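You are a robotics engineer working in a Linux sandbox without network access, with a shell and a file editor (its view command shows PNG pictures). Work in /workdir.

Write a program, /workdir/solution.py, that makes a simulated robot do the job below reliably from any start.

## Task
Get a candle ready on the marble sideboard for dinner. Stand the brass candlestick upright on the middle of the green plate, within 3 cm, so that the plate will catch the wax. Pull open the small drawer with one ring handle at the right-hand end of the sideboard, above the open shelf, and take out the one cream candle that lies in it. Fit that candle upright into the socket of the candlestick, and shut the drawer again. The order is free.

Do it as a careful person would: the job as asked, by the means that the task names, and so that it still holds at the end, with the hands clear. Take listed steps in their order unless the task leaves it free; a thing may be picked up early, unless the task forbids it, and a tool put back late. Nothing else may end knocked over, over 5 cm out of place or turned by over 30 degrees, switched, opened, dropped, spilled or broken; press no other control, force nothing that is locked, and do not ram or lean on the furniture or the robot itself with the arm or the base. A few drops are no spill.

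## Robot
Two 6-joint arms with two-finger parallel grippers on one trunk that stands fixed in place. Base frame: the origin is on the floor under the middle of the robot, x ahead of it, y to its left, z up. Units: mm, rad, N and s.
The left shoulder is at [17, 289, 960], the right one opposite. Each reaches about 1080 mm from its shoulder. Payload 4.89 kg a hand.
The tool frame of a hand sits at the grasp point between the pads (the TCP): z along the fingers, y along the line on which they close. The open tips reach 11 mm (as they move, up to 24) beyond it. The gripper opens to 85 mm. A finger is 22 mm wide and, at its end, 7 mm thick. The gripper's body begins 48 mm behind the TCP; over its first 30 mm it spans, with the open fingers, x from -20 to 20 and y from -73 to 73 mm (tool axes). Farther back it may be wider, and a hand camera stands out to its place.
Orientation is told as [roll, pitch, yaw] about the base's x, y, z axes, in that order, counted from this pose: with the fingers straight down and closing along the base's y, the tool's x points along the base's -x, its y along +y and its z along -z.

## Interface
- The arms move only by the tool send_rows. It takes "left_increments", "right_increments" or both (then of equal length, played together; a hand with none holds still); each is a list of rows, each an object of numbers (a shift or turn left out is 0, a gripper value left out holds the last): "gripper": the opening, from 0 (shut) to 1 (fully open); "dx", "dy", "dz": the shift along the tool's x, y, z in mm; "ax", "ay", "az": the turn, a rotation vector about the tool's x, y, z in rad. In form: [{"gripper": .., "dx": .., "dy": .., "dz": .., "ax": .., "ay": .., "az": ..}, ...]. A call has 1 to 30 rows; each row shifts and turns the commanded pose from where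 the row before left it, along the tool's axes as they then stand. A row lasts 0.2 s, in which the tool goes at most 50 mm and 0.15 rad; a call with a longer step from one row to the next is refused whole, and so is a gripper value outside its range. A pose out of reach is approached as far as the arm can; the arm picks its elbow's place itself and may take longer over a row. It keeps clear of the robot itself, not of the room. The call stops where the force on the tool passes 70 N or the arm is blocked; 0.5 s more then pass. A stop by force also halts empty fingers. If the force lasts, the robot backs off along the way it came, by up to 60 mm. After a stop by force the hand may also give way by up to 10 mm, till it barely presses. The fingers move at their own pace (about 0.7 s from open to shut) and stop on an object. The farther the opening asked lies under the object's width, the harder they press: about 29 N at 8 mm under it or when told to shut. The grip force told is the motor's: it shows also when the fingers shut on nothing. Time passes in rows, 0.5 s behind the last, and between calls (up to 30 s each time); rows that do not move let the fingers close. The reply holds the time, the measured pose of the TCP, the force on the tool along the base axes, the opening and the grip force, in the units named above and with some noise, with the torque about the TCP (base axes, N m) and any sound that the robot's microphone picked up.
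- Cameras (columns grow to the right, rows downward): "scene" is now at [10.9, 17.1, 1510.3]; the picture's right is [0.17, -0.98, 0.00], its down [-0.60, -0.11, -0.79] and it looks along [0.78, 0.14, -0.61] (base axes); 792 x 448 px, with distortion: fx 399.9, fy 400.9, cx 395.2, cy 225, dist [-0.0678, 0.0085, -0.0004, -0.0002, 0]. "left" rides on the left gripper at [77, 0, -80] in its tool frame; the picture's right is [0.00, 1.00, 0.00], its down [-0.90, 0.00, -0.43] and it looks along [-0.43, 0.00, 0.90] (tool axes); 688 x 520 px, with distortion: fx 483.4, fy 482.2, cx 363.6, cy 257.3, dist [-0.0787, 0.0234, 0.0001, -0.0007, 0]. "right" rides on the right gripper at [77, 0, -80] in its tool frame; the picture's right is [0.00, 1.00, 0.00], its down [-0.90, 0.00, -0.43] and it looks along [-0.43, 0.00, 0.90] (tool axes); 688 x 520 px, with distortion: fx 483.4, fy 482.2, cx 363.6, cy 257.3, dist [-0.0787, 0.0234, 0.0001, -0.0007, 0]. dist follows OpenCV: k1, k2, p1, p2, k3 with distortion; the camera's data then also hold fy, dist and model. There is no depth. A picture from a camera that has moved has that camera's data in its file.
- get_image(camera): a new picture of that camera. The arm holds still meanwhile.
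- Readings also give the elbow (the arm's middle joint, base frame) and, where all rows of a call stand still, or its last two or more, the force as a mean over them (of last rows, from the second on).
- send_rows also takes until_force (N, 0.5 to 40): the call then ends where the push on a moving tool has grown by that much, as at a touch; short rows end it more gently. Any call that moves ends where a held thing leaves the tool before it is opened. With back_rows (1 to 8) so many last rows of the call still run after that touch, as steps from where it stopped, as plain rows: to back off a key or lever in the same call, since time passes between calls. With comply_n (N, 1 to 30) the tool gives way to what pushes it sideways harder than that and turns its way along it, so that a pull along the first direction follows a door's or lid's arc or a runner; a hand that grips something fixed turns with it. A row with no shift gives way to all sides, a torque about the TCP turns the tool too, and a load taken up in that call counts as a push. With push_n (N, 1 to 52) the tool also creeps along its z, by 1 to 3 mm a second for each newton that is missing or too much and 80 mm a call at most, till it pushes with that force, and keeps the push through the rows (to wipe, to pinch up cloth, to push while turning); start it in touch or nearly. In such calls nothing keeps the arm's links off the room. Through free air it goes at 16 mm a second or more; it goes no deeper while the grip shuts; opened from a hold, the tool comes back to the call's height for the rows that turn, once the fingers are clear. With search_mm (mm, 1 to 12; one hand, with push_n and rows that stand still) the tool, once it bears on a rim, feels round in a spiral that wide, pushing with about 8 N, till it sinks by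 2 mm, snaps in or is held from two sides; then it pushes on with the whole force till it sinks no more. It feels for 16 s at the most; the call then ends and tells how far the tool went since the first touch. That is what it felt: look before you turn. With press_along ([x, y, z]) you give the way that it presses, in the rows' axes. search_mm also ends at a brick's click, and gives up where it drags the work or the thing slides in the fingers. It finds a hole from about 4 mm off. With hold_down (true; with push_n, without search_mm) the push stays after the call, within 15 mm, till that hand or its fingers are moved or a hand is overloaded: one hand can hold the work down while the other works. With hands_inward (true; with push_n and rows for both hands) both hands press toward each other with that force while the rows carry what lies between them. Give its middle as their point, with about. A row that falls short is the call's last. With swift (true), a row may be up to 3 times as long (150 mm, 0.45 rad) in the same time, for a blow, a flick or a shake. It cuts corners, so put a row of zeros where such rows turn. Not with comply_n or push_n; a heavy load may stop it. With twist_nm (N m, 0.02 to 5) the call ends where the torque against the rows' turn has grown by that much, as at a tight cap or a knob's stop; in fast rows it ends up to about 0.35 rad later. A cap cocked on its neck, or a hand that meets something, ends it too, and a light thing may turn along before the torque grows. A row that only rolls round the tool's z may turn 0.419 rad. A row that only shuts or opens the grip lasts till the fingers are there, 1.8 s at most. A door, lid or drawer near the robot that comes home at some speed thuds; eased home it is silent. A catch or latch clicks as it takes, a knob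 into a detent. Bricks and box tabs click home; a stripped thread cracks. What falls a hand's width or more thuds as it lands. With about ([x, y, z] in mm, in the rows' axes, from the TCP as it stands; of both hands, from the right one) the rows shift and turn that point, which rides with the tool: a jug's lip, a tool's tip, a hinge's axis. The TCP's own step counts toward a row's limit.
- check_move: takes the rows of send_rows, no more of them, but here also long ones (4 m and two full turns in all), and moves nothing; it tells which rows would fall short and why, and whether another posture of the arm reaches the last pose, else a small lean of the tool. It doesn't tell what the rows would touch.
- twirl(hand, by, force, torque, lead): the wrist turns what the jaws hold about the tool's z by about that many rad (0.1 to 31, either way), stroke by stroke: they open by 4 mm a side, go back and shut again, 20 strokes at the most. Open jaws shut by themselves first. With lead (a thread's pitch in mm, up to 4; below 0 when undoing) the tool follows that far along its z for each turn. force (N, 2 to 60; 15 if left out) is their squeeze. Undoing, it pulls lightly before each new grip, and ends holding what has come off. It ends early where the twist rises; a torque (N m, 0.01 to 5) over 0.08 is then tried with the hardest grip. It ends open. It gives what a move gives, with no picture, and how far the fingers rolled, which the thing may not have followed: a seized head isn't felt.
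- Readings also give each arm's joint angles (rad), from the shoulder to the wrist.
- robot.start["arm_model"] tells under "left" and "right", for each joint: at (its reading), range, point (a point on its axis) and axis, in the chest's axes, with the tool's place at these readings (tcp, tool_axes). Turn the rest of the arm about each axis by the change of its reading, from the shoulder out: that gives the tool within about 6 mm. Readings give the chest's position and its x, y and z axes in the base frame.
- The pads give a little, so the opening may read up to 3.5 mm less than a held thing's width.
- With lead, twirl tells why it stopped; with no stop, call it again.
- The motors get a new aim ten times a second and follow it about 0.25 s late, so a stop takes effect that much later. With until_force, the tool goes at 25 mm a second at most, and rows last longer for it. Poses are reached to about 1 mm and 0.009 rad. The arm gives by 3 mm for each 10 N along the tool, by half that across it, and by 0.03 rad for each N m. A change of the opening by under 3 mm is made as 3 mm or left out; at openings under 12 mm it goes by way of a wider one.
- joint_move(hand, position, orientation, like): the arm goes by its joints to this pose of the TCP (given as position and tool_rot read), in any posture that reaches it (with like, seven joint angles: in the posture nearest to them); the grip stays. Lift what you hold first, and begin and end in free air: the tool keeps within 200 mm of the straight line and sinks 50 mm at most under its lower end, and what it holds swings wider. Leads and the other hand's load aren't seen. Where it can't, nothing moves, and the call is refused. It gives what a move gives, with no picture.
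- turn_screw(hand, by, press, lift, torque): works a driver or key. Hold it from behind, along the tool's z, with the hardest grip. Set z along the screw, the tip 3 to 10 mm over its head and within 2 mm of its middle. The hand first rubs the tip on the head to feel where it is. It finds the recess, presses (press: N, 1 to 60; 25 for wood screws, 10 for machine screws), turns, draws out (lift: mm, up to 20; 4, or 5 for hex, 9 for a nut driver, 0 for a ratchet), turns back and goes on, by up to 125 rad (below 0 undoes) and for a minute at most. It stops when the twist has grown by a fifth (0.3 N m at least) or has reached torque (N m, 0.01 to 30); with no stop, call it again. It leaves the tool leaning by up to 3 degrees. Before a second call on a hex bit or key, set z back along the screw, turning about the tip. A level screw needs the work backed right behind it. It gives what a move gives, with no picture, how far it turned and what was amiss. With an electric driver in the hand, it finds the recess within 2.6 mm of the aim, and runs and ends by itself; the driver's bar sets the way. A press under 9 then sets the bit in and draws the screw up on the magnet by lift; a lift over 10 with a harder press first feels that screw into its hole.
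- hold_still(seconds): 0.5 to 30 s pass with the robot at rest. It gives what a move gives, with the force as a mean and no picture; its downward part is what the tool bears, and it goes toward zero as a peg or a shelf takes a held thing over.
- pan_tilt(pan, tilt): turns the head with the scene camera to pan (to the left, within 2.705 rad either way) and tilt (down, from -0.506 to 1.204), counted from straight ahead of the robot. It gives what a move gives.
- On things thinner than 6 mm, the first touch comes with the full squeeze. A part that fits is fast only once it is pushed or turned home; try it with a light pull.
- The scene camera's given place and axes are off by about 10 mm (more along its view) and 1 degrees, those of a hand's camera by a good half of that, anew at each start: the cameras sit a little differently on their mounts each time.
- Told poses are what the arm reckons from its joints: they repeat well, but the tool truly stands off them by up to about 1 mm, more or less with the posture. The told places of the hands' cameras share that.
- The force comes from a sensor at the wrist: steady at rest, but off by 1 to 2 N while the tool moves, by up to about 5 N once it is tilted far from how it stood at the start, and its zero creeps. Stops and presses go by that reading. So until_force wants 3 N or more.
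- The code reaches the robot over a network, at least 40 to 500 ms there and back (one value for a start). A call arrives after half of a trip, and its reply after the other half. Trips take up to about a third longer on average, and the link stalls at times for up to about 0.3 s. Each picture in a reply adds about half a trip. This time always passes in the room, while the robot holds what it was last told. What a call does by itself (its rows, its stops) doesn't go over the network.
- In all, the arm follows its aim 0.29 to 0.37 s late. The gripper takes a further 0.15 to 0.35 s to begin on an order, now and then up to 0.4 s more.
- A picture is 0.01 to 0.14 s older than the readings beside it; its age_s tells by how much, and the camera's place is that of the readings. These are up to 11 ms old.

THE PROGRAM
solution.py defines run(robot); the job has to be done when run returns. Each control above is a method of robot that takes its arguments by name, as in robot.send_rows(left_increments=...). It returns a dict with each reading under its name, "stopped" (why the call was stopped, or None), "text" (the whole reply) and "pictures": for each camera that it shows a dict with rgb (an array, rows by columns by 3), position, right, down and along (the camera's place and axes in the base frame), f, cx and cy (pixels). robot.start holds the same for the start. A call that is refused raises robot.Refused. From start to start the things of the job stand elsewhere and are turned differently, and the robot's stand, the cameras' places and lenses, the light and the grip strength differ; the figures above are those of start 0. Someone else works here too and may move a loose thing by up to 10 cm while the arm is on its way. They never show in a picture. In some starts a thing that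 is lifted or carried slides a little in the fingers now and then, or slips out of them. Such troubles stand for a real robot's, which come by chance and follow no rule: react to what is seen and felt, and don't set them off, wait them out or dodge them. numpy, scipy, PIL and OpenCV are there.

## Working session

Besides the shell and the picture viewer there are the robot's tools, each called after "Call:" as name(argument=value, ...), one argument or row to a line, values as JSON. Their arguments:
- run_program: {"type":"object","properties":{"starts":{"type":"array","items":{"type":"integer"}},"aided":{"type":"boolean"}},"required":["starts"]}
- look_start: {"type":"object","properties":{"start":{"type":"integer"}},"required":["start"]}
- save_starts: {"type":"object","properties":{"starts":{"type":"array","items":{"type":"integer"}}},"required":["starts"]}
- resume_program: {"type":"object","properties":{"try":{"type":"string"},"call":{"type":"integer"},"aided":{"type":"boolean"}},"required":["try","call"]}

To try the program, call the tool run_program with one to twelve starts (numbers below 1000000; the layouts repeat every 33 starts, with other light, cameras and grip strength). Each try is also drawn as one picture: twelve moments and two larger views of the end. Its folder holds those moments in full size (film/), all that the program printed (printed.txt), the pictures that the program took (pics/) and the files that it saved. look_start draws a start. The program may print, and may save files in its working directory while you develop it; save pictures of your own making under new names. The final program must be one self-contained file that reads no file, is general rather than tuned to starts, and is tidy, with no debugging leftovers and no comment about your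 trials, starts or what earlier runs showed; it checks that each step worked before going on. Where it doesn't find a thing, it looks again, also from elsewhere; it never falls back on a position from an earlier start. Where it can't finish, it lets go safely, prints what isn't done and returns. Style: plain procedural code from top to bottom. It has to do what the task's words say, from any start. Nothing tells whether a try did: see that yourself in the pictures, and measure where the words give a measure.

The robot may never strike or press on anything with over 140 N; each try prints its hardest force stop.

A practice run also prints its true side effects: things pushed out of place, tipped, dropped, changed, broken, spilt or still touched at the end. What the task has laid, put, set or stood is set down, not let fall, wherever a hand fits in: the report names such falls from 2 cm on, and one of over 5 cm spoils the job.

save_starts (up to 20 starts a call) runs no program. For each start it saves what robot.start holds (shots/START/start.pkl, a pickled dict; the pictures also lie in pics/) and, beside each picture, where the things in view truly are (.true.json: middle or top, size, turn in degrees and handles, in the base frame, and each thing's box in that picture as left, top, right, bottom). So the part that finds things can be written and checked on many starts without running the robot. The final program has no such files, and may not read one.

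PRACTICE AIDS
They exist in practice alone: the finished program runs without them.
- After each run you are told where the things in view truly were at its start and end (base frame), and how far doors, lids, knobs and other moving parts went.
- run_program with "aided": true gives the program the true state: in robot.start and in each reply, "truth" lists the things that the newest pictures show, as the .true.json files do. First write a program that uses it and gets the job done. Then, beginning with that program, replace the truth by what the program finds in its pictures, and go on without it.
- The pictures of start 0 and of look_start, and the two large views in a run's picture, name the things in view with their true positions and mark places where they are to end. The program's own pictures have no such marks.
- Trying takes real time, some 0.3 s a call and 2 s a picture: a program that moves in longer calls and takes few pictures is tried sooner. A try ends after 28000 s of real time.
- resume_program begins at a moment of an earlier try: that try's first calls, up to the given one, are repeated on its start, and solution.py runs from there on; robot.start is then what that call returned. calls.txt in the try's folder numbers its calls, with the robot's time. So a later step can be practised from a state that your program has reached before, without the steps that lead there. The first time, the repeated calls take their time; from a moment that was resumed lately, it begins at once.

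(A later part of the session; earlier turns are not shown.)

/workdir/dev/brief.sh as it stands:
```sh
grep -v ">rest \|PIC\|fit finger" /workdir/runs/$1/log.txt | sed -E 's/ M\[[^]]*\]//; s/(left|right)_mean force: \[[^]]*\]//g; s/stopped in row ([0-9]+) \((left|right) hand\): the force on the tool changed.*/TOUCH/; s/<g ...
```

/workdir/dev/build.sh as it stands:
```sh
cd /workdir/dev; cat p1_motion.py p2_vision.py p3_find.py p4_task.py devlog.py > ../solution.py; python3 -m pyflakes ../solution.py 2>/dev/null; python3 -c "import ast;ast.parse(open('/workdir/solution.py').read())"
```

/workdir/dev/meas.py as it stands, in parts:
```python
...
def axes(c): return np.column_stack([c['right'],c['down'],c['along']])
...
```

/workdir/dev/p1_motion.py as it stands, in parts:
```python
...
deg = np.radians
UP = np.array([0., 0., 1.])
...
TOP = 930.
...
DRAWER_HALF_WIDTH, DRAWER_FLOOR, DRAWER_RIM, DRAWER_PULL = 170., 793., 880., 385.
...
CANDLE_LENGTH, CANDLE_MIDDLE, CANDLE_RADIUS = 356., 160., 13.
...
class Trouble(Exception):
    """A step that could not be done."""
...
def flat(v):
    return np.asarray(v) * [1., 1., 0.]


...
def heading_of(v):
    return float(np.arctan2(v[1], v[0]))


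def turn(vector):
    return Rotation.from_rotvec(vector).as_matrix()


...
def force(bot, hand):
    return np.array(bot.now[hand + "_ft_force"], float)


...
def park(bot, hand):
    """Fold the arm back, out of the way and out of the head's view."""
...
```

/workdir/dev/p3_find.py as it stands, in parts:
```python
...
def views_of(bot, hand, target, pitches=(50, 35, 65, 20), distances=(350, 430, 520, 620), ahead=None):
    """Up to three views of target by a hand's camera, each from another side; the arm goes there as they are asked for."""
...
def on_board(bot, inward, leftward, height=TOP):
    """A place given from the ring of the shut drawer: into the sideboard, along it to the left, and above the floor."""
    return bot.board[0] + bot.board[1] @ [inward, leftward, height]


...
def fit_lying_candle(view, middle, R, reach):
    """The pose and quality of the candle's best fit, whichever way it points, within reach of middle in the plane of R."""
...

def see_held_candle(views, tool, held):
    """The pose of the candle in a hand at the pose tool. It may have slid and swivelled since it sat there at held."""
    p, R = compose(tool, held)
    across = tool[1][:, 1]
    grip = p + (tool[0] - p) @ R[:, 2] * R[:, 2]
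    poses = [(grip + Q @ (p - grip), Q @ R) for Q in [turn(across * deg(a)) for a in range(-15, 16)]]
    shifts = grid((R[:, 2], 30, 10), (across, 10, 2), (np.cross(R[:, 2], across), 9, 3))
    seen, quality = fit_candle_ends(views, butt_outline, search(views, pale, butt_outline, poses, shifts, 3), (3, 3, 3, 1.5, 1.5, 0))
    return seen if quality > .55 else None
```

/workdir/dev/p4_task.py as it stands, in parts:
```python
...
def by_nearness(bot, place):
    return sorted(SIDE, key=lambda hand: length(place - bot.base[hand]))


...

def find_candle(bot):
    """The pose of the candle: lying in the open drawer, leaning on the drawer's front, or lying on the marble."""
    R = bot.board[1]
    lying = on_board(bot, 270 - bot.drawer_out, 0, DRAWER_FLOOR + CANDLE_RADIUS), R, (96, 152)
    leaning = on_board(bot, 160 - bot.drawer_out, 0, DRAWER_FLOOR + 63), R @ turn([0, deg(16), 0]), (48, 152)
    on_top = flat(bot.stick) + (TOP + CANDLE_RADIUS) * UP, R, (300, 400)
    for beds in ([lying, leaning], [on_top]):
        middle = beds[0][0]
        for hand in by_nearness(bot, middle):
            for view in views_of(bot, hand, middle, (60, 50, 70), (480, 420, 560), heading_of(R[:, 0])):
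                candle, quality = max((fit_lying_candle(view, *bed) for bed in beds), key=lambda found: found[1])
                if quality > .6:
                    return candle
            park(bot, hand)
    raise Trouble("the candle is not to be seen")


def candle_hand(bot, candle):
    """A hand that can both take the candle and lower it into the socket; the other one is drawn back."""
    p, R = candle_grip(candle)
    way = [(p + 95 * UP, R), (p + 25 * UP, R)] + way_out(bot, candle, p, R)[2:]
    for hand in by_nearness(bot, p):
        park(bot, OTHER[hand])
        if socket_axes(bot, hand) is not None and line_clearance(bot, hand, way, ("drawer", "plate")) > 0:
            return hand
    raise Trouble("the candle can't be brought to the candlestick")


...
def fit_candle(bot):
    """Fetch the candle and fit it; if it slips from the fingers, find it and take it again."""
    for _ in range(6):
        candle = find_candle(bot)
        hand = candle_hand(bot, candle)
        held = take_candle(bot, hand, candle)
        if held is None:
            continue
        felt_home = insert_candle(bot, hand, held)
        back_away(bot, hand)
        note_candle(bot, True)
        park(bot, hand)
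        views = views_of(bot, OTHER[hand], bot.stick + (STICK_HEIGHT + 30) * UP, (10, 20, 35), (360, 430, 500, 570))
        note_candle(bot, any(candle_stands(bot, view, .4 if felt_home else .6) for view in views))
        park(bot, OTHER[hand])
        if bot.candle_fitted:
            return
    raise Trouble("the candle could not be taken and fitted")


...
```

```bash
cd /workdir; sh dev/brief.sh 018_start13 260 | grep -A60 "take_candle" | head -90; ls runs/018_start13; cat runs/018_start13/printed.txt
```

```text
59 fit_candle>take_candle>take_candle>travel t137 r [689.8, -184.4, 916.0] F[0.3, 1.0, -0.1] op50.0/0.0  
   # fit candle 1.0 [ 872.13 -184.23  806.02] err [ 0.13 -0.09 -0.04]
62 fit_candle>take_candle>take_candle>move t140 r [711.8, -183.6, 836.1] F[0.1, 0.9, 0.5] op50.0/0.1  
64 fit_candle>take_candle>take_candle>move t144 r [711.5, -183.5, 818.1] F[0.4, 1.1, 1.6] op50.0/0.1 {'until_force': 4} TOUCH
66 fit_candle>take_candle>take_candle>shift>move t146 r [711.4, -183.3, 822.1] F[0.4, 1.2, -0.1] op50.0/0.0  
67 fit_candle>take_candle>take_candle>set_fingers t148 r [711.5, -183.3, 822.1] F[-0.1, 1.1, 0.6] op23.2/33.6   
68 fit_candle>take_candle>take_candle t150 r [707.6, -183.1, 874.2] F[-0.2, 0.2, -0.4] op0.0/26.5  stopped in row 7 (right hand): the held thing left the tool; the commanded pose is now the measured one
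69 fit_candle>take_candle>take_candle>set_fingers t152 r [707.7, -183.1, 874.2] F[-0.2, 0.5, -0.4] op50.4/0.0   
70 fit_candle>take_candle>take_candle>shift>move t153 r [707.5, -183.3, 984.7] F[-0.1, -0.5, 0.2] op50.4/0.1  
71 fit_candle>find_candle>views_of>travel t156 r [531.6, -145.5, 1148.1] F[0.1, 0.5, -0.2] op85.3/0.0  
   # fit candle 0.57 [ 531.18 -184.2   807.55] err [20.14 -1.    5.08]
   # fit candle 0.57 [ 530.74 -183.71  808.8 ] err [19.62 -0.54  9.31]
   # fit candle 0.99 [ 864.99 -184.45  806.05] err [-2.01 -1.49 -0.56]
   # fit candle 0.99 [ 864.92 -184.44  806.16] err [-2.08 -1.5  -0.74]
74 fit_candle>take_candle>take_candle>travel t161 r [684.9, -184.7, 916.6] F[0.0, 1.2, 0.2] op50.4/0.1  
   # fit candle 1.0 [ 866.7  -183.23  806.37] err [-0.3  -0.19  0.  ]
77 fit_candle>take_candle>take_candle>move t165 r [707.0, -183.0, 837.4] F[0.1, 0.9, 0.3] op50.4/0.1  
79 fit_candle>take_candle>take_candle>move t169 r [706.8, -182.8, 818.1] F[0.5, 1.1, 1.4] op50.4/0.1 {'until_force': 4} TOUCH
81 fit_candle>take_candle>take_candle>shift>move t171 r [706.8, -183.0, 822.1] F[0.2, 1.0, -0.2] op50.4/0.1  
82 fit_candle>take_candle>take_candle>set_fingers t173 r [706.8, -183.1, 822.2] F[0.4, 0.9, 0.0] op23.2/34.1   
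83 fit_candle>take_candle>take_candle t175 r [702.4, -182.8, 874.8] F[0.3, 0.4, -0.5] op0.0/26.5  stopped in row 7 (right hand): the held thing left the tool; the commanded pose is now the measured one
84 fit_candle>take_candle>take_candle>set_fingers t177 r [702.5, -182.7, 874.9] F[0.3, 0.5, -0.6] op50.0/0.0   
85 fit_candle>take_candle>take_candle>shift>move t178 r [702.2, -182.8, 984.8] F[0.1, 0.8, -0.5] op50.0/0.1  
86 fit_candle>find_candle>views_of>travel t181 r [531.8, -145.0, 1147.4] F[-0.2, 0.5, -0.4] op85.3/0.1  
   # fit candle 0.6 [ 511.7  -180.11  805.88] err [ 6.65 -1.08 -1.1 ]
   # fit candle 0.61 [ 505.77 -179.58  806.84] err [ 0.71 -0.63  1.93]
   # fit candle 0.99 [ 858.61 -184.58  806.27] err [-2.39 -0.92 -1.21]
   # fit candle 0.99 [ 858.39 -184.55  806.52] err [-2.6  -0.92 -1.17]
89 fit_candle>take_candle>take_candle>travel t187 r [678.3, -184.3, 917.0] F[-0.2, 0.8, 0.8] op50.0/0.1  
   # fit candle 1.0 [ 860.68 -183.72  806.82] err [-0.32 -0.08 -0.5 ]
92 fit_candle>take_candle>take_candle>move t190 r [700.9, -183.3, 837.6] F[-0.2, 1.2, 0.8] op50.0/0.1  
94 fit_candle>take_candle>take_candle>move t194 r [700.3, -183.1, 818.1] F[0.2, 1.2, 1.3] op50.0/0.2 {'until_force': 4} TOUCH
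96 fit_candle>take_candle>take_candle>shift>move t197 r [700.3, -183.1, 822.4] F[0.3, 0.6, 0.1] op50.0/0.1  
97 fit_candle>take_candle>take_candle>set_fingers t198 r [700.3, -183.2, 822.5] F[0.6, 0.3, -0.2] op23.2/33.6   
98 fit_candle>take_candle>take_candle t200 r [695.6, -183.4, 877.3] F[-0.4, 0.2, -0.6] op0.0/27.9  stopped in row 7 (right hand): the held thing left the tool; the commanded pose is now the measured one
99 fit_candle>take_candle>take_candle>set_fingers t202 r [695.7, -183.2, 877.1] F[-0.3, -0.2, -0.4] op49.6/0.1   
100 fit_candle>take_candle>take_candle>shift>move t204 r [695.8, -183.1, 987.4] F[0.0, 0.3, -0.1] op49.6/0.0  
101 fit_candle>find_candle>views_of>travel t206 r [531.5, -145.1, 1148.1] F[0.3, 0.6, -0.4] op85.3/0.0  
   # fit candle 0.61 [ 511.27 -183.12  805.7 ] err [11.26 -1.1  -1.43]
   # fit candle 0.6 [ 508.9  -182.6   805.58] err [ 8.88 -1.   -1.36]
   # fit candle 0.97 [ 854.53 -184.26  806.12] err [-1.46 -1.1  -2.18]
   # fit candle 0.97 [ 854.7  -184.24  806.14] err [-1.29 -1.17 -3.05]
104 fit_candle>take_candle>take_candle>travel t212 r [674.6, -185.5, 914.9] F[0.2, 1.3, 0.7] op50.4/0.0  
   # fit candle 1.0 [ 855.44 -183.2   806.93] err [-0.56  0.03  0.42]
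107 fit_candle>take_candle>take_candle>move t215 r [695.7, -184.1, 838.5] F[-0.1, 1.0, 0.7] op50.4/0.1  
109 fit_candle>take_candle>take_candle>move t219 r [695.5, -184.2, 818.1] F[0.3, 1.6, 1.4] op50.4/0.1 {'until_force': 4} TOUCH
111 fit_candle>take_candle>take_candle>shift>move t221 r [695.4, -184.3, 822.1] F[0.2, 1.2, 0.3] op50.4/0.1  
112 fit_candle>take_candle>take_candle>set_fingers t223 r [695.5, -184.3, 822.2] F[0.0, 1.3, 1.4] op23.9/34.1   
113 fit_candle>take_candle>take_candle t227 r [585.8, -184.3, 908.4] F[0.3, 0.2, -1.5] op23.9/34.1  
114 fit_candle>take_candle>take_candle>move t229 r [585.3, -184.3, 1038.5] F[0.0, 0.1, -1.7] op23.9/33.5  
115 fit_candle>insert_candle>insert_candle>travel t237 r [897.8, -97.0, 1229.8] F[1.2, 2.0, -2.4] op23.9/33.3  
116 fit_candle>insert_candle>insert_candle>travel t240 r [955.7, -70.2, 1293.5] F[1.9, 2.3, -2.6] op23.9/33.8  
117 fit_candle>insert_candle>insert_candle>socket_views>travel t247 l [828.8, -64.1, 1179.0] F[1.8, -0.8, 0.7] op85.3/0.0  
   # fit clear_stick 0.96 [964.61 -60.82 936.06] err [ 0.81 -1.62  0.06]
120 fit_candle>insert_candle>insert_candle>socket_views>travel t252 l [936.8, 74.0, 1177.9] F[0.9, -0.9, 1.0] op85.3/0.0  
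   # fit clear_stick 0.9 [964.81 -59.29 937.  ] err [ 0.87 -0.32  1.  ]
   # fit butt 0.91 [ 965.68  -61.6  1132.04] err [ 0.16  0.05 -0.98]
   # fit butt 0.92 [ 965.69  -61.6  1132.04] err [ 0.16  0.05 -0.98]
   # candle over socket [ 0.72 -1.71 44.04] [0.15 0.85] held [-152.14    1.44   54.83] [ 0.97 -0.   -0.25]
123 fit_candle>insert_candle>insert_candle>hold_over_socket>shift>move t257 r [955.8, -70.6, 1293.1] F[1.7, 1.6, -2.2] op23.9/34.2   
124 fit_candle>insert_candle>insert_candle>hold_over_socket>move t258 r [956.1, -71.7, 1293.0] F[1.8, 2.1, -2.1] op23.9/33.9  
125 fit_candle>insert_candle>insert_candle>hold_over_socket>shift>move t261 r [955.6, -71.5, 1257.1] F[1.9, 1.6, -1.7] op23.9/33.8 {'until_force': 5} 
126 fit_candle>insert_candle>insert_candle>socket_views>travel t262 l [937.5, 73.2, 1178.2] F[1.0, -1.0, 1.3] op85.3/0.1  
   # fit clear_stick 0.88 [964.81 -59.32 937.3 ] err [ 0.88 -0.28  1.3 ]
129 fit_candle>insert_candle>insert_candle>socket_views>travel t269 l [829.0, -64.7, 1178.4] F[2.0, 0.1, 0.5] op85.3/0.0  
   # fit clear_stick 0.94 [964.42 -60.71 935.98] err [ 0.65 -1.49 -0.02]
   # fit butt 0.9 [ 965.45  -59.79 1096.06] err [ 1.21 -0.43  0.06]
   # fit butt 0.9 [ 965.45  -59.79 1096.06] err [ 1.2  -0.43  0.06]
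   # candle over socket [ 0.54 -0.03  8.06] [ 0.24 -0.21] held [-151.96    1.27   54.57] [ 0.97 -0.   -0.25]
132 fit_candle>insert_candle>insert_candle>hold_over_socket>shift>move t274 r [955.8, -71.7, 1256.8] F[1.8, 2.4, -2.1] op23.9/34.1   
133 fit_candle>insert_candle>insert_candle>hold_over_socket>move t275 r [955.9, -70.7, 1256.5] F[2.0, 2.2, -1.9] op23.9/33.6  
134 fit_candle>insert_candle>insert_candle>hold_over_socket>shift>move t276 r [955.2, -70.6, 1252.7] F[1.8, 1.8, -1.5] op23.9/33.7 {'until_force': 5} 
135 let_go>travel t285 r [703.8, -268.3, 1106.7] F[0.3, 0.3, -1.9] op23.7/34.5  
136 let_go>travel t288 r [584.4, -184.1, 1038.4] F[0.1, 0.1, -1.5] op23.7/34.1  
137 let_go t300 r [695.1, -183.5, 834.7] F[0.0, 0.8, -1.0] op23.7/33.7 {'until_force': 8} 
138 let_go>shift>move t302 r [695.4, -183.6, 821.7] F[0.4, 1.2, 1.2] op23.7/33.9 {'until_force': 4} TOUCH
139 let_go>set_fingers t304 r [695.4, -183.7, 821.7] F[0.4, 0.8, 0.6] op50.4/0.1   
140 let_go>shift>move t305 r [694.6, -184.6, 952.2] F[0.3, 1.6, -0.4] op50.4/0.1  
141 let_go>back_away>set_fingers t307 r [694.8, -184.5, 951.8] F[-0.1, 1.6, -0.3] op85.3/0.1   
   # cpu 27.07
calls.txt
film
film.png
log.txt
p004.pkl
p007.pkl
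p011.pkl
p013.pkl
p017.pkl
p021.pkl
p024.pkl
p032.pkl
p042.pkl
p044.pkl
p048.pkl
p058.pkl
p061.pkl
p073.pkl
p076.pkl
p088.pkl
p091.pkl
p103.pkl
p106.pkl
p119.pkl
p122.pkl
p128.pkl
p131.pkl
pics
printed.txt
solution.py
FAULT quit
Stopped, as test. Not done: fit the candle; shut the drawer; check that the candlestick is on the middle of the plate.
```

```bash
cd /workdir/runs; for d in 01[5678]_*; do echo "$d: $(grep -A1 'take_candle>set_fingers' $d/log.txt | grep -v '^--' | grep -v 'op[45][0-9]\.' | sed -E 's/.*(\[[0-9., -]+\]) F.* (op[0-9./]+).*/\1\2/' | tr '\n' ' ' | cut -c1-260)"; done
```

```text
015_start10: [661.8, -233.6, 822.8]op23.3/27.6 [552.4, -233.6, 908.8]op23.3/27.6 
015_start11: [610.8, -181.0, 822.1]op23.1/34.1 [501.2, -182.0, 908.5]op23.1/33.3 
015_start12: [658.3, -282.8, 822.4]op23.1/36.1 [548.2, -283.1, 908.3]op23.1/35.3 
015_start13: [709.4, -183.8, 822.4]op23.2/34.2 [600.1, -183.4, 908.6]op23.2/33.7 
015_start14: [613.8, -231.5, 822.6]op23.2/32.8 [504.0, -231.5, 908.7]op23.2/32.9 
015_start23: [598.2, 340.9, 822.0]op23.2/34.9 [521.2, 264.0, 907.6]op23.2/34.4 
015_start8: [660.0, -233.5, 822.4]op23.0/41.7 [550.7, -234.3, 908.2]op23.0/42.1 
015_start9: 
016_start42: [664.3, -185.1, 822.6]op23.1/37.8 [555.0, -185.6, 909.8]op23.1/37.5 
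016_start50: [664.2, -235.3, 822.4]op23.2/27.5 [554.7, -236.0, 908.8]op23.2/27.8 
016_start52: [663.4, -234.1, 821.4]op23.2/36.1 [553.5, -234.4, 906.9]op23.2/36.6 
016_start53: [610.0, -183.3, 822.2]op23.2/38.3 [500.0, -184.0, 907.3]op23.2/37.8 
016_start55: [660.2, -232.3, 822.5]op23.2/40.1 [551.3, -232.2, 907.9]op23.2/40.2 
016_start57: [607.6, -235.1, 822.2]op23.0/40.8 [498.0, -234.7, 908.3]op23.0/40.5 
016_start58: [661.1, -184.8, 822.4]op23.1/37.7 [551.8, -184.1, 909.3]op23.1/38.0 
016_start59: [661.7, -233.3, 822.5]op23.1/35.9 [552.1, -234.1, 908.6]op23.1/36.1 
016_start60: [561.3, 304.8, 822.6]op23.2/29.7 [484.6, 227.0, 909.8]op23.2/30.5 
016_start61: [661.2, -181.9, 822.7]op23.2/41.1 [550.9, -182.3, 909.1]op23.2/40.8 
016_start62: [660.6, -232.9, 822.0]op23.1/24.4 [551.4, -233.5, 909.2]op23.1/24.5 
016_start63: [663.0, -183.7, 823.0]op23.1/28.0 [553.7, -184.2, 909.5]op23.1/27.5 
017_start0: [612.7, -233.4, 822.4]op23.2/28.1 [502.2, -234.9, 908.6]op23.2/28.9 
017_start1: [609.3, -232.1, 821.7]op23.1/35.0 [499.6, -232.1, 908.6]op23.1/34.7 
017_start10: [663.9, -234.0, 822.8]op23.3/27.5 [554.2, -234.6, 909.2]op23.3/27.6 
017_start2: [711.1, -235.0, 823.1]op23.1/29.5 [601.4, -235.0, 909.9]op23.1/29.9 
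017_start5: [661.4, -284.9, 822.5]op23.2/20.5 [657.7, -285.0, 870.7]op23.2/20.5 [649.9, -285.4, 822.7]op23.2/20.9 [540.5, -285.5, 908.1]op23.2/20.9 
017_start8: [659.9, -233.3, 822.2]op23.0/42.1 [656.2, -233.0, 872.8]op0.0/33.6 [658.2, -234.4, 822.7]op23.0/42.1 [548.1, -233.2, 907.9]op23.0/41.6 
018_start11: [611.5, -181.9, 822.2]op23.1/33.8 [502.3, -181.5, 909.4]op23.1/33.8 
018_start13: [711.5, -183.3, 822.1]op23.2/33.6 [707.6, -183.1, 874.2]op0.0/26.5 [706.8, -183.1, 822.2]op23.2/34.1 [702.4, -182.8, 874.8]op0.0/26.5 [700.3, -183.2, 822.5]op23.2/33.6 [695.6, -183.4, 877.3]op0.0/27.9 [695.5, -184.3, 822.2]op23.9/34.1 [585.8, -184.3, 908.4]op2
018_start3: [659.3, -283.8, 822.3]op23.2/27.9 [549.8, -284.2, 909.3]op23.2/27.5 
018_start4: [713.2, -232.1, 822.2]op23.2/37.7 [603.7, -232.2, 908.6]op23.2/37.4 
018_start6: 
018_start7: [658.7, -232.8, 821.9]op23.2/32.8 [549.1, -234.0, 907.4]op23.2/33.2 
```

```bash
cd /workdir/runs; grep -l "held thing left" */log.txt | while read f; do echo "$f: $(grep 'held thing left' $f | cut -c1-170)"; done
```

```text
008_start15/log.txt: 59 job t92 l [626.3, 365.6, 879.9] F[0.0, 0.4, -0.5] M[-0.04, 0.02, -0.01] op0.0/25.8  stopped in row 9 (left hand): the held thing left the tool; the commanded pose is n
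009_start15/log.txt: 54 job t102 l [633.5, 373.6, 865.2] F[-0.7, -0.3, -0.1] M[0.05, -0.1, -0.02] op0.0/26.1  stopped in row 6 (left hand): the held thing left the tool; the commanded pose is
009_start5/log.txt: 52 job t102 r [656.9, -281.6, 877.7] F[-0.2, -0.5, -0.3] M[0.07, -0.01, -0.03] op0.0/16.3  stopped in row 8 (right hand): the held thing left the tool; the commanded pose
017_start8/log.txt: 83 fit_candle>take_candle>take_candle t184 r [656.2, -233.0, 872.8] F[0.1, 0.1, -0.8] M[-0.02, 0.0, -0.01] op0.0/33.6  stopped in row 7 (right hand): the held thing left 
018_start13/log.txt: 68 fit_candle>take_candle>take_candle t150 r [707.6, -183.1, 874.2] F[-0.2, 0.2, -0.4] M[-0.03, -0.03, 0.02] op0.0/26.5  stopped in row 7 (right hand): the held thing lef
83 fit_candle>take_candle>take_candle t175 r [702.4, -182.8, 874.8] F[0.3, 0.4, -0.5] M[-0.06, 0.04, 0.0] op0.0/26.5  stopped in row 7 (right hand): the held thing left t
98 fit_candle>take_candle>take_candle t200 r [695.6, -183.4, 877.3] F[-0.4, 0.2, -0.6] M[-0.04, -0.05, 0.02] op0.0/27.9  stopped in row 7 (right hand): the held thing lef
```

```bash
cd /workdir/dev; python3 - <<'E'
s=open('p4_task.py').read()
a=s.index('def find_candle(bot):'); b=s.index('def candle_hand(')
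s=s[:a]+'''def find_candle(bot):
    """The pose of the candle: in the open drawer or, if it has slipped on the way, on the marble."""
    for see, place in ((see_candle_in_drawer, on_board(bot, 270 - bot.drawer_out, 0, DRAWER_FLOOR + CANDLE_RADIUS)),
                       (see_candle_on_top, flat(bot.stick) + (TOP + CANDLE_RADIUS) * UP)):
        for hand in by_nearness(bot, place):
            for view in views_of(bot, hand, place, (60, 50, 70), (480, 420, 560), heading_of(bot.board[1][:, 0])):
                candle, quality = see(bot, view, place)
                if quality > .6:
                    return candle
            park(bot, hand)
    raise Trouble("the candle is not to be seen")


'''+s[b:]
s=s.replace('''    for _ in range(6):
        candle = find_candle(bot)''','''    for _ in range(12):
        candle = find_candle(bot)''')
open('p4_task.py','w').write(s)
s=open('p3_find.py').read()
a=s.index('def see_held_candle(')
s=s[:a]+'''def see_candle_in_drawer(bot, view, place):
    """The pose and quality of the candle on the drawer's floor round place; near the front, it may also lean on that."""
    R = bot.board[1]
    (butt, axes), _ = lying = fit_lying_candle(view, place, R, (96, 152))
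    if lying[1] > .6 and (butt + CANDLE_LENGTH / 2 * axes[:, 2] - place) @ R[:, 0] > -50:
        return lying
    leaning = fit_lying_candle(view, place + R @ [-110, 0, 50], R @ turn([0, deg(16), 0]), (48, 152))
    return max(lying, leaning, key=lambda found: found[1])


def see_candle_on_top(bot, view, place):
    return fit_lying_candle(view, place, bot.board[1], (300, 400))


'''+s[a:]
open('p3_find.py','w').write(s)
E
grep -n "force(" p*.py; cd ../runs; for d in 016_* 017_* 018_*; do grep -m1 -A4 'find_candle.*PIC' $d/log.txt | grep 'fit candle' | sort -k4 | tail -1;  grep 'fit ring' $d/log.txt | sed -n 2p; done 2>/dev/null | paste - - | cut -c1-200 | head -30
```

```text
p1_motion.py:274:def force(bot, hand):
   # fit candle 0.99 [ 823.05 -185.19  807.07] err 	   # fit ring 0.89 [ 754.33 -145.6   832.87] err 
   # fit candle 0.97 [ 821.38 -233.7   806.67] err 	   # fit ring 0.85 [ 753.8  -195.99  832.74] err 
   # fit candle 0.97 [ 821.71 -235.14  806.42] err 	   # fit ring 0.89 [ 753.87 -196.27  831.95] err 
   # fit candle 0.91 [ 766.79 -183.17  806.61] err 	   # fit ring 0.85 [ 702.65 -144.46  832.04] err 
   # fit candle 0.99 [ 819.51 -233.2   805.72] err 	   # fit ring 0.86 [ 752.6  -194.85  831.9 ] err 
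   # fit candle 0.95 [ 766.97 -233.78  806.59] err 	   # fit ring 0.84 [ 703.29 -195.81  830.09] err 
   # fit candle 0.99 [ 820.64 -183.31  806.55] err 	   # fit ring 0.9 [ 753.04 -145.8   832.84] err 
   # fit candle 0.99 [ 822.52 -231.02  806.84] err 	   # fit ring 0.82 [ 754.23 -195.07  832.67] err 
   # fit candle 0.98 [674.9  417.61 807.05] err 	   # fit ring 0.91 [597.79 396.72 833.58] err 
   # fit candle 0.97 [ 820.38 -182.09  807.  ] err 	   # fit ring 0.78 [ 754.19 -143.87  832.72] err 
   # fit candle 0.96 [ 820.74 -233.79  806.19] err 	   # fit ring 0.89 [ 753.35 -194.98  832.2 ] err 
   # fit candle 0.99 [ 822.17 -183.24  805.93] err 	   # fit ring 0.91 [ 755.05 -145.34  833.34] err 
   # fit candle 0.99 [ 770.01 -233.06  806.1 ] err [-1.99  0.45 -0.81]	   # fit ring 0.85 [ 702.9  -195.37  832.63] err 
   # fit candle 0.98 [ 769.85 -234.2   805.96] err [-2.15 -0.02 -0.96]	   # fit ring 0.91 [ 703.38 -194.72  832.05] err 
   # fit candle 0.99 [ 821.43 -233.87  807.1 ] err [-0.56 -0.18 -0.34]	   # fit ring 0.88 [ 754.08 -195.91  833.02] err 
   # fit candle 0.99 [ 871.35 -235.23  807.65] err [-0.65 -0.92  0.28]	   # fit ring 0.88 [ 803.67 -195.96  832.92] err 
   # fit candle 0.99 [ 820.96 -284.99  806.46] err [-0.04 -0.75  0.03]	   # fit ring 0.88 [ 753.81 -245.89  832.6 ] err 
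   # fit candle 0.98 [ 819.58 -232.64  806.41] err [-1.42  1.11  0.47]	   # fit ring 0.89 [ 752.55 -194.43  832.54] err 
   # fit candle 0.98 [ 770.6  -182.86  806.68] err [-1.4   1.11 -0.25]	   # fit ring 0.88 [ 703.53 -144.58  832.31] err 
   # fit candle 0.99 [ 870.6  -185.35  805.92] err [-1.4  -1.15 -0.65]	   # fit ring 0.9 [ 803.78 -145.11  832.17] err 
   # fit candle 0.99 [ 819.61 -283.21  806.13] err [-1.38  0.54 -0.67]	   # fit ring 0.9 [ 752.7  -244.99  832.61] err 
   # fit candle 0.99 [ 871.47 -231.83  806.58] err [-1.53  1.65 -0.1 ]	   # fit ring 0.9 [ 802.96 -194.38  832.66] err 
   # fit candle 0.97 [ 817.18 -232.74  805.7 ] err [-3.82  1.37 -0.66]	   # fit ring 0.89 [ 753.36 -194.6   831.53] err 
```

```bash
cd /workdir/dev; python3 - <<'E'
s=open('p1_motion.py').read()
s=s.replace('''def force(bot, hand):
    return np.array(bot.now[hand + "_ft_force"], float)


''','')
open('p1_motion.py','w').write(s)
E
cat p1_motion.py p2_vision.py p3_find.py p4_task.py devlog.py faults.py > ../solution.py; printf 'slip:17\nrim:45,20\nlate:22,-14\nslip:14\n' > faults.txt; python3 -c "import ast;ast.parse(open('/workdir/solution.py').read())"
```

```text
(no output)
```

Call:
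run_program(
  starts=[6,3,4,7],
  aided=true,
)

```text
start 6: the program ran to its end; ended at 370 s after 154 calls; force stops 0; side effects: none; picture: runs/019_start6/film.png
truly, at the start (base frame, mm): candle drawer middle [934.0, -145.0, 818.0], slid to 0.0 (shut 0.0, open 400.0); brass candlestick middle [768.0, 483.0, 1006.0], turned 127.0 degrees; side plate top [798.0, -21.0, 936.0], turned -18.0 degrees; candlestick socket top [768.0, 483.0, 1050.0], turned 127.0 degrees
truly, at the end (base frame, mm): candle drawer middle [934.0, -145.0, 818.0], slid to -0.0 (shut 0.0, open 400.0); brass candlestick middle [801.0, -19.0, 1012.0], turned 85.0 degrees; side plate top [798.0, -21.0, 936.0], turned -18.0 degrees; spare candle middle [802.0, -19.0, 1234.0], turned 135.0 degrees; candlestick socket top [801.0, -19.0, 1056.0], turned 85.0 degrees
truly, parts that move: candle drawer slides from 0 (shut) to 400 (open) mm: 0 at the start, 0 to 382.1 on the way, -0 at the end; candle drawer ring turns from 0 (shut) to 120 (open) degrees: 0 at the start, 0 to 80.5 on the way, 1.7 at the end; drawer key turns from 0 (shut) to 90 (open) degrees: -0 at the start, -0 to -0 on the way, -0 at the end; silver drawer ring turns from 0 (shut) to 120 (open) degrees: 0 at the start, 0 to 0 on the way, 0 at the end; silver drawer slides from 0 (shut) to 400 (open) mm: 0 at the start, 0 to 0 on the way, 0 at the end
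FAULT late:22,-14
The candle stands ready on the plate and the drawer is shut.

start 3: the program ran to its end; ended at 399 s after 177 calls; force stops 0; side effects: none; picture: runs/019_start3/film.png
truly, at the start (base frame, mm): candle drawer middle [984.0, -245.0, 818.0], slid to 0.0 (shut 0.0, open 400.0); brass candlestick middle [978.0, 272.0, 1006.0], turned -42.0 degrees; side plate top [841.0, -100.0, 936.0], turned -148.0 degrees; candlestick socket top [978.0, 272.0, 1050.0], turned -42.0 degrees
truly, at the end (base frame, mm): candle drawer middle [984.0, -245.0, 818.0], slid to -0.0 (shut 0.0, open 400.0); brass candlestick middle [849.0, -98.0, 1012.0], turned -73.0 degrees; side plate top [841.0, -100.0, 936.0], turned -149.0 degrees; spare candle middle [848.0, -99.0, 1234.0], turned 128.0 degrees; candlestick socket top [849.0, -98.0, 1056.0], turned -73.0 degrees
truly, parts that move: candle drawer slides from 0 (shut) to 400 (open) mm: 0 at the start, 0 to 384 on the way, -0 at the end; candle drawer ring turns from 0 (shut) to 120 (open) degrees: 0 at the start, 0 to 74.2 on the way, 1.6 at the end; silver drawer ring turns from 0 (shut) to 120 (open) degrees: 0 at the start, 0 to 0 on the way, 0 at the end; drawer key turns from 0 (shut) to 90 (open) degrees: -0 at the start, -0 to -0 on the way, -0 at the end; silver drawer slides from 0 (shut) to 400 (open) mm: 0 at the start, 0 to 0 on the way, 0 at the end
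FAULT rim:45,20
The candle stands ready on the plate and the drawer is shut.

start 4: the program ran to its end; ended at 332 s after 151 calls; force stops 0; side effects: none; picture: runs/019_start4/film.png
truly, at the start (base frame, mm): candle drawer middle [1034.0, -195.0, 818.0], slid to 0.0 (shut 0.0, open 400.0); brass candlestick middle [886.0, 389.0, 1006.0], turned -152.0 degrees; side plate top [913.0, -94.0, 936.0], turned 97.0 degrees
truly, at the end (base frame, mm): candle drawer middle [1034.0, -195.0, 818.0], slid to -0.0 (shut 0.0, open 400.0); brass candlestick middle [915.0, -93.0, 1012.0], turned 177.0 degrees; side plate top [913.0, -94.0, 936.0], turned 97.0 degrees; spare candle middle [916.0, -93.0, 1234.0], turned 126.0 degrees; candlestick socket top [915.0, -93.0, 1056.0], turned 177.0 degrees
truly, parts that move: candle drawer slides from 0 (shut) to 400 (open) mm: 0 at the start, 0 to 382.2 on the way, -0 at the end; candle drawer ring turns from 0 (shut) to 120 (open) degrees: 0 at the start, 0 to 77.8 on the way, 1.6 at the end; drawer key turns from 0 (shut) to 90 (open) degrees: -0 at the start, -0 to -0 on the way, -0 at the end; silver drawer ring turns from 0 (shut) to 120 (open) degrees: 0 at the start, 0 to 0 on the way, 0 at the end; silver drawer slides from 0 (shut) to 400 (open) mm: 0 at the start, 0 to 0 on the way, 0 at the end
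FAULT slip:14
The candle stands ready on the plate and the drawer is shut.

start 7: the program ran to its end; ended at 306 s after 135 calls; force stops 0; side effects: none; picture: runs/019_start7/film.png
truly, at the start (base frame, mm): candle drawer middle [984.0, -195.0, 818.0], slid to 0.0 (shut 0.0, open 400.0); brass candlestick middle [869.0, 360.0, 1006.0], turned 24.0 degrees; side plate top [843.0, -91.0, 936.0], turned 154.0 degrees; candlestick socket top [869.0, 360.0, 1050.0], turned 24.0 degrees
truly, at the end (base frame, mm): candle drawer middle [984.0, -195.0, 818.0], slid to -0.0 (shut 0.0, open 400.0); brass candlestick middle [842.0, -89.0, 1012.0], turned -5.0 degrees; side plate top [843.0, -91.0, 936.0], turned 154.0 degrees; spare candle middle [843.0, -89.0, 1234.0], turned 128.0 degrees; candlestick socket top [842.0, -89.0, 1056.0], turned -5.0 degrees
truly, parts that move: candle drawer slides from 0 (shut) to 400 (open) mm: 0 at the start, 0 to 382.7 on the way, -0 at the end; candle drawer ring turns from 0 (shut) to 120 (open) degrees: 0 at the start, 0 to 76 on the way, 1.6 at the end; silver drawer ring turns from 0 (shut) to 120 (open) degrees: 0 at the start, 0 to 0 on the way, 0 at the end; drawer key turns from 0 (shut) to 90 (open) degrees: -0 at the start, -0 to -0 on the way, -0 at the end; silver drawer slides from 0 (shut) to 400 (open) mm: 0 at the start, 0 to 0 on the way, 0 at the end
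FAULT slip:17
The candle stands ready on the plate and the drawer is shut.
```

```bash
cd /workdir; python3 dev/summ.py '019_*'; sh dev/brief.sh 019_start7 170 | grep -A45 "FAULT injected"
```

```text
019_start3 sticks 2 rings 1 candles 1 F (7, '49et_stick_down>lower_stick>rest') # cpu 33.79
    slab:99,84 plate:77,100,100,77,88,67,92,92 clear_stick:97,8,21,95,84,9,33,90,86,83,90,32,66,23,56,88,91,94,93,96,85,84 ring:77,89,88 candle:55,54,99,99,100 butt:92,92,94,94 fitted:67
    # EARLY 13.3 o[-2.8 -2.66 42.39][0.04 0.84] o[-0.96 0.27 7.69][-0.07 -0.28] n0:32 n0:32
019_start4 sticks 1 rings 1 candles 3 F (10, '49et_stick_down>lower_stick>rest') # cpu 29.84
    slab:99,91 plate:93,100,100,77,91,91 clear_stick:94,12,0,90,88,9,0,93,89,80,91,88,93,94,89,87,86 ring:84,90,89 candle:56,67,97,97,100,80,79,77,79,46,49,79,81,94 butt:93,93,91,91 fitted:81
    o[-4.87 -1.18 49.36][0.85 1.04] o[-1.47 1.6 8.54][-0.07 0.04] n0:32 n0:32
019_start6 sticks 2 rings 1 candles 1 F (12, '144et_stick_down>lower_stick>rest') # cpu 30.64
    slab:100,100 plate:98,99,73,93,76,91 clear_stick:95,92,86,85,93,93,94,87,96,62,85,71,31,73,90 ring:77,88,86 candle:69,70,95,95,100 butt:95,95,96,96 fitted:54
    # EARLY 6.1 o[ 3.24 -1.44 45.05][0.41 0.08] o[ 0.62 -0.25 7.46][0.36 0.03] n0:32 n0:32
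019_start7 sticks 1 rings 1 candles 3 F (18, '123shut_drawer>move') # cpu 28.04
    slab:99,100 plate:92,99,72,90,89 clear_stick:95,8,0,91,88,81,90,95,92,90,95,87,87 ring:86,89,84 candle:59,68,97,97,100,73,79,76,76,54,55,88,89,98 butt:94,94,85,85 fitted:71
    69:thud o[-0.08 -0.16 37.44][-0.13 -0.07] o[1.32 0.12 8.65][-0.16 -0.05] n0:32 n0:32
   # FAULT injected
72 fit_candle>take_candle>take_candle>set_fingers t152 r [552.1, -232.9, 907.8] F[-0.2, 0.2, 0.8] op50.5/0.1   
73 fit_candle>take_candle>take_candle>shift>move t153 r [551.7, -232.8, 1018.1] F[-0.6, -0.5, 0.1] op50.5/0.0  
74 fit_candle>find_candle>views_of>travel t155 r [480.7, -195.4, 1148.1] F[-0.4, -0.2, 0.6] op85.2/0.0  
   # fit candle 0.73 [ 369.34 -242.83  804.93] err [ 17.3   -6.26 -52.71]
   # fit candle 0.79 [ 351.17 -243.44  804.96] err [ -0.87  -6.76 -52.42]
   # fit candle 0.76 [ 695.97 -232.1   807.51] err [-11.88  -6.2  -47.12]
   # fit candle 0.76 [ 696.25 -232.08  807.53] err [-11.6   -6.03 -46.01]
   # fit candle 0.54 [ 415.55 -231.4   888.73] err [ 57.38   1.62 -13.72]
   # fit candle 0.55 [ 409.6  -231.29  890.56] err [52.06  1.94 -9.5 ]
   # fit candle 0.88 [ 693.51 -232.11  808.04] err [-7.58  1.22  1.13]
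   # fit candle 0.89 [ 693.66 -232.14  807.81] err [-7.38  1.22  1.08]
77 fit_candle>take_candle>take_candle>travel t162 r [525.0, -232.7, 968.3] F[-0.8, 0.5, 0.4] op50.5/0.1  
   # fit candle 0.98 [ 695.25 -232.69  806.14] err [-5.72  1.07 -0.36]
80 fit_candle>take_candle>take_candle>move t165 r [545.3, -232.1, 881.6] F[-0.4, 0.1, 0.3] op50.5/0.0  
82 fit_candle>take_candle>take_candle>move t169 r [545.9, -232.0, 852.8] F[-0.7, -0.3, 0.2] op50.5/0.0 {'until_force': 4} 
83 fit_candle>take_candle>take_candle>set_fingers t170 r [546.0, -232.0, 852.7] F[-0.7, -0.2, 0.6] op22.8/32.7   
84 fit_candle>take_candle>take_candle t172 r [531.5, -231.9, 868.8] F[-1.4, -0.4, -0.7] op22.8/32.2  
85 fit_candle>take_candle>take_candle>move t174 r [531.5, -232.0, 999.2] F[-0.6, -0.5, -1.5] op22.8/33.0  
86 fit_candle>insert_candle>insert_candle>travel t182 r [789.4, -108.1, 1306.3] F[-2.0, -1.2, -2.0] op22.8/32.9  
87 fit_candle>insert_candle>insert_candle>travel t184 r [840.7, -91.2, 1290.4] F[-2.0, -1.3, -2.3] op22.8/32.9  
88 fit_candle>insert_candle>insert_candle>socket_views>travel t190 l [706.7, -82.4, 1174.6] F[-0.9, 0.4, 1.7] op85.2/0.0  
   # fit clear_stick 0.95 [843.22 -87.67 935.81] err [ 1.38  1.35 -0.19]
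91 fit_candle>insert_candle>insert_candle>socket_views>travel t197 l [850.2, 47.2, 1175.2] F[1.4, -0.3, 1.4] op85.2/0.0  
   # fit clear_stick 0.92 [842.7  -86.41 936.1 ] err [0.73 2.43 0.1 ]
   # fit butt 0.94 [ 843.08  -87.35 1125.43] err [ 0.66  1.45 -0.57]
   # fit butt 0.94 [ 843.08  -87.35 1125.44] err [ 0.66  1.45 -0.56]
   # candle over socket [-0.08 -0.16 37.44] [-0.13 -0.07] held [-158.05   -0.39   47.17] [ 0.97 -0.   -0.26]
94 fit_candle>insert_candle>insert_candle>hold_over_socket>shift>move t202 r [840.3, -91.5, 1290.2] F[-1.5, -1.3, -2.7] op22.8/32.6   
95 fit_candle>insert_candle>insert_candle>hold_over_socket>move t203 r [841.4, -91.5, 1290.8] F[-2.1, -0.9, -2.4] op22.8/33.3  
96 fit_candle>insert_candle>insert_candle>hold_over_socket>shift>move t205 r [841.7, -91.2, 1261.7] F[-1.5, -0.7, -2.4] op22.8/32.6 {'until_force': 5} 
97 fit_candle>insert_candle>insert_candle>socket_views>travel t207 l [851.5, 48.1, 1174.6] F[0.7, -0.5, 1.2] op85.2/0.0  
   # fit clear_stick 0.9 [842.84 -85.92 936.27] err [0.8  2.98 0.27]
100 fit_candle>insert_candle>insert_candle>socket_views>travel t214 l [707.2, -80.6, 1175.1] F[-0.8, 0.0, 1.1] op85.2/0.0  
   # fit clear_stick 0.95 [842.82 -87.58 935.95] err [ 0.93  1.44 -0.05]
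   # fit butt 0.85 [ 844.22  -86.71 1096.65] err [ 0.72  2.14 -0.35]
   # fit butt 0.85 [ 844.22  -86.71 1096.65] err [ 0.72  2.14 -0.35]
   # candle over socket [1.32 0.12 8.65] [-0.16 -0.05] held [-157.85   -0.82   47.09] [ 0.97 -0.   -0.26]
103 fit_candle>insert_candle>insert_candle>hold_over_socket>shift>move t218 r [841.8, -91.2, 1261.3] F[-2.2, -1.1, -2.2] op22.8/32.8   
104 fit_candle>insert_candle>insert_candle>hold_over_socket>move t219 r [842.7, -91.4, 1261.9] F[-2.5, -0.4, -1.8] op22.8/33.1  
105 fit_candle>insert_candle>insert_candle>hold_over_socket>shift>move t220 r [842.7, -91.0, 1257.7] F[-2.5, -1.3, -2.4] op22.8/32.8 {'until_force': 5} 
   # miss [-0.74  0.19 -2.03]
107 fit_candle>insert_candle>insert_candle>lower_into_socket>lower_into_socket>steer>shift>move t222 r [841.7, -91.0, 1255.2] F[-1.7, -1.0, -2.4] op22.8/32.5  
   # miss [0.26 0.19 0.47]
109 fit_candle>insert_candle>insert_candle>lower_into_socket>lower_into_socket>shift>move t228 r [841.0, -91.2, 1220.5] F[-2.6, -1.3, 0.4] op22.8/32.8 {'until_force': 4} 
   # nudge 0 depth 32.17 [ -1.06  -0.2  -32.17] stopped in row 21 (r
```

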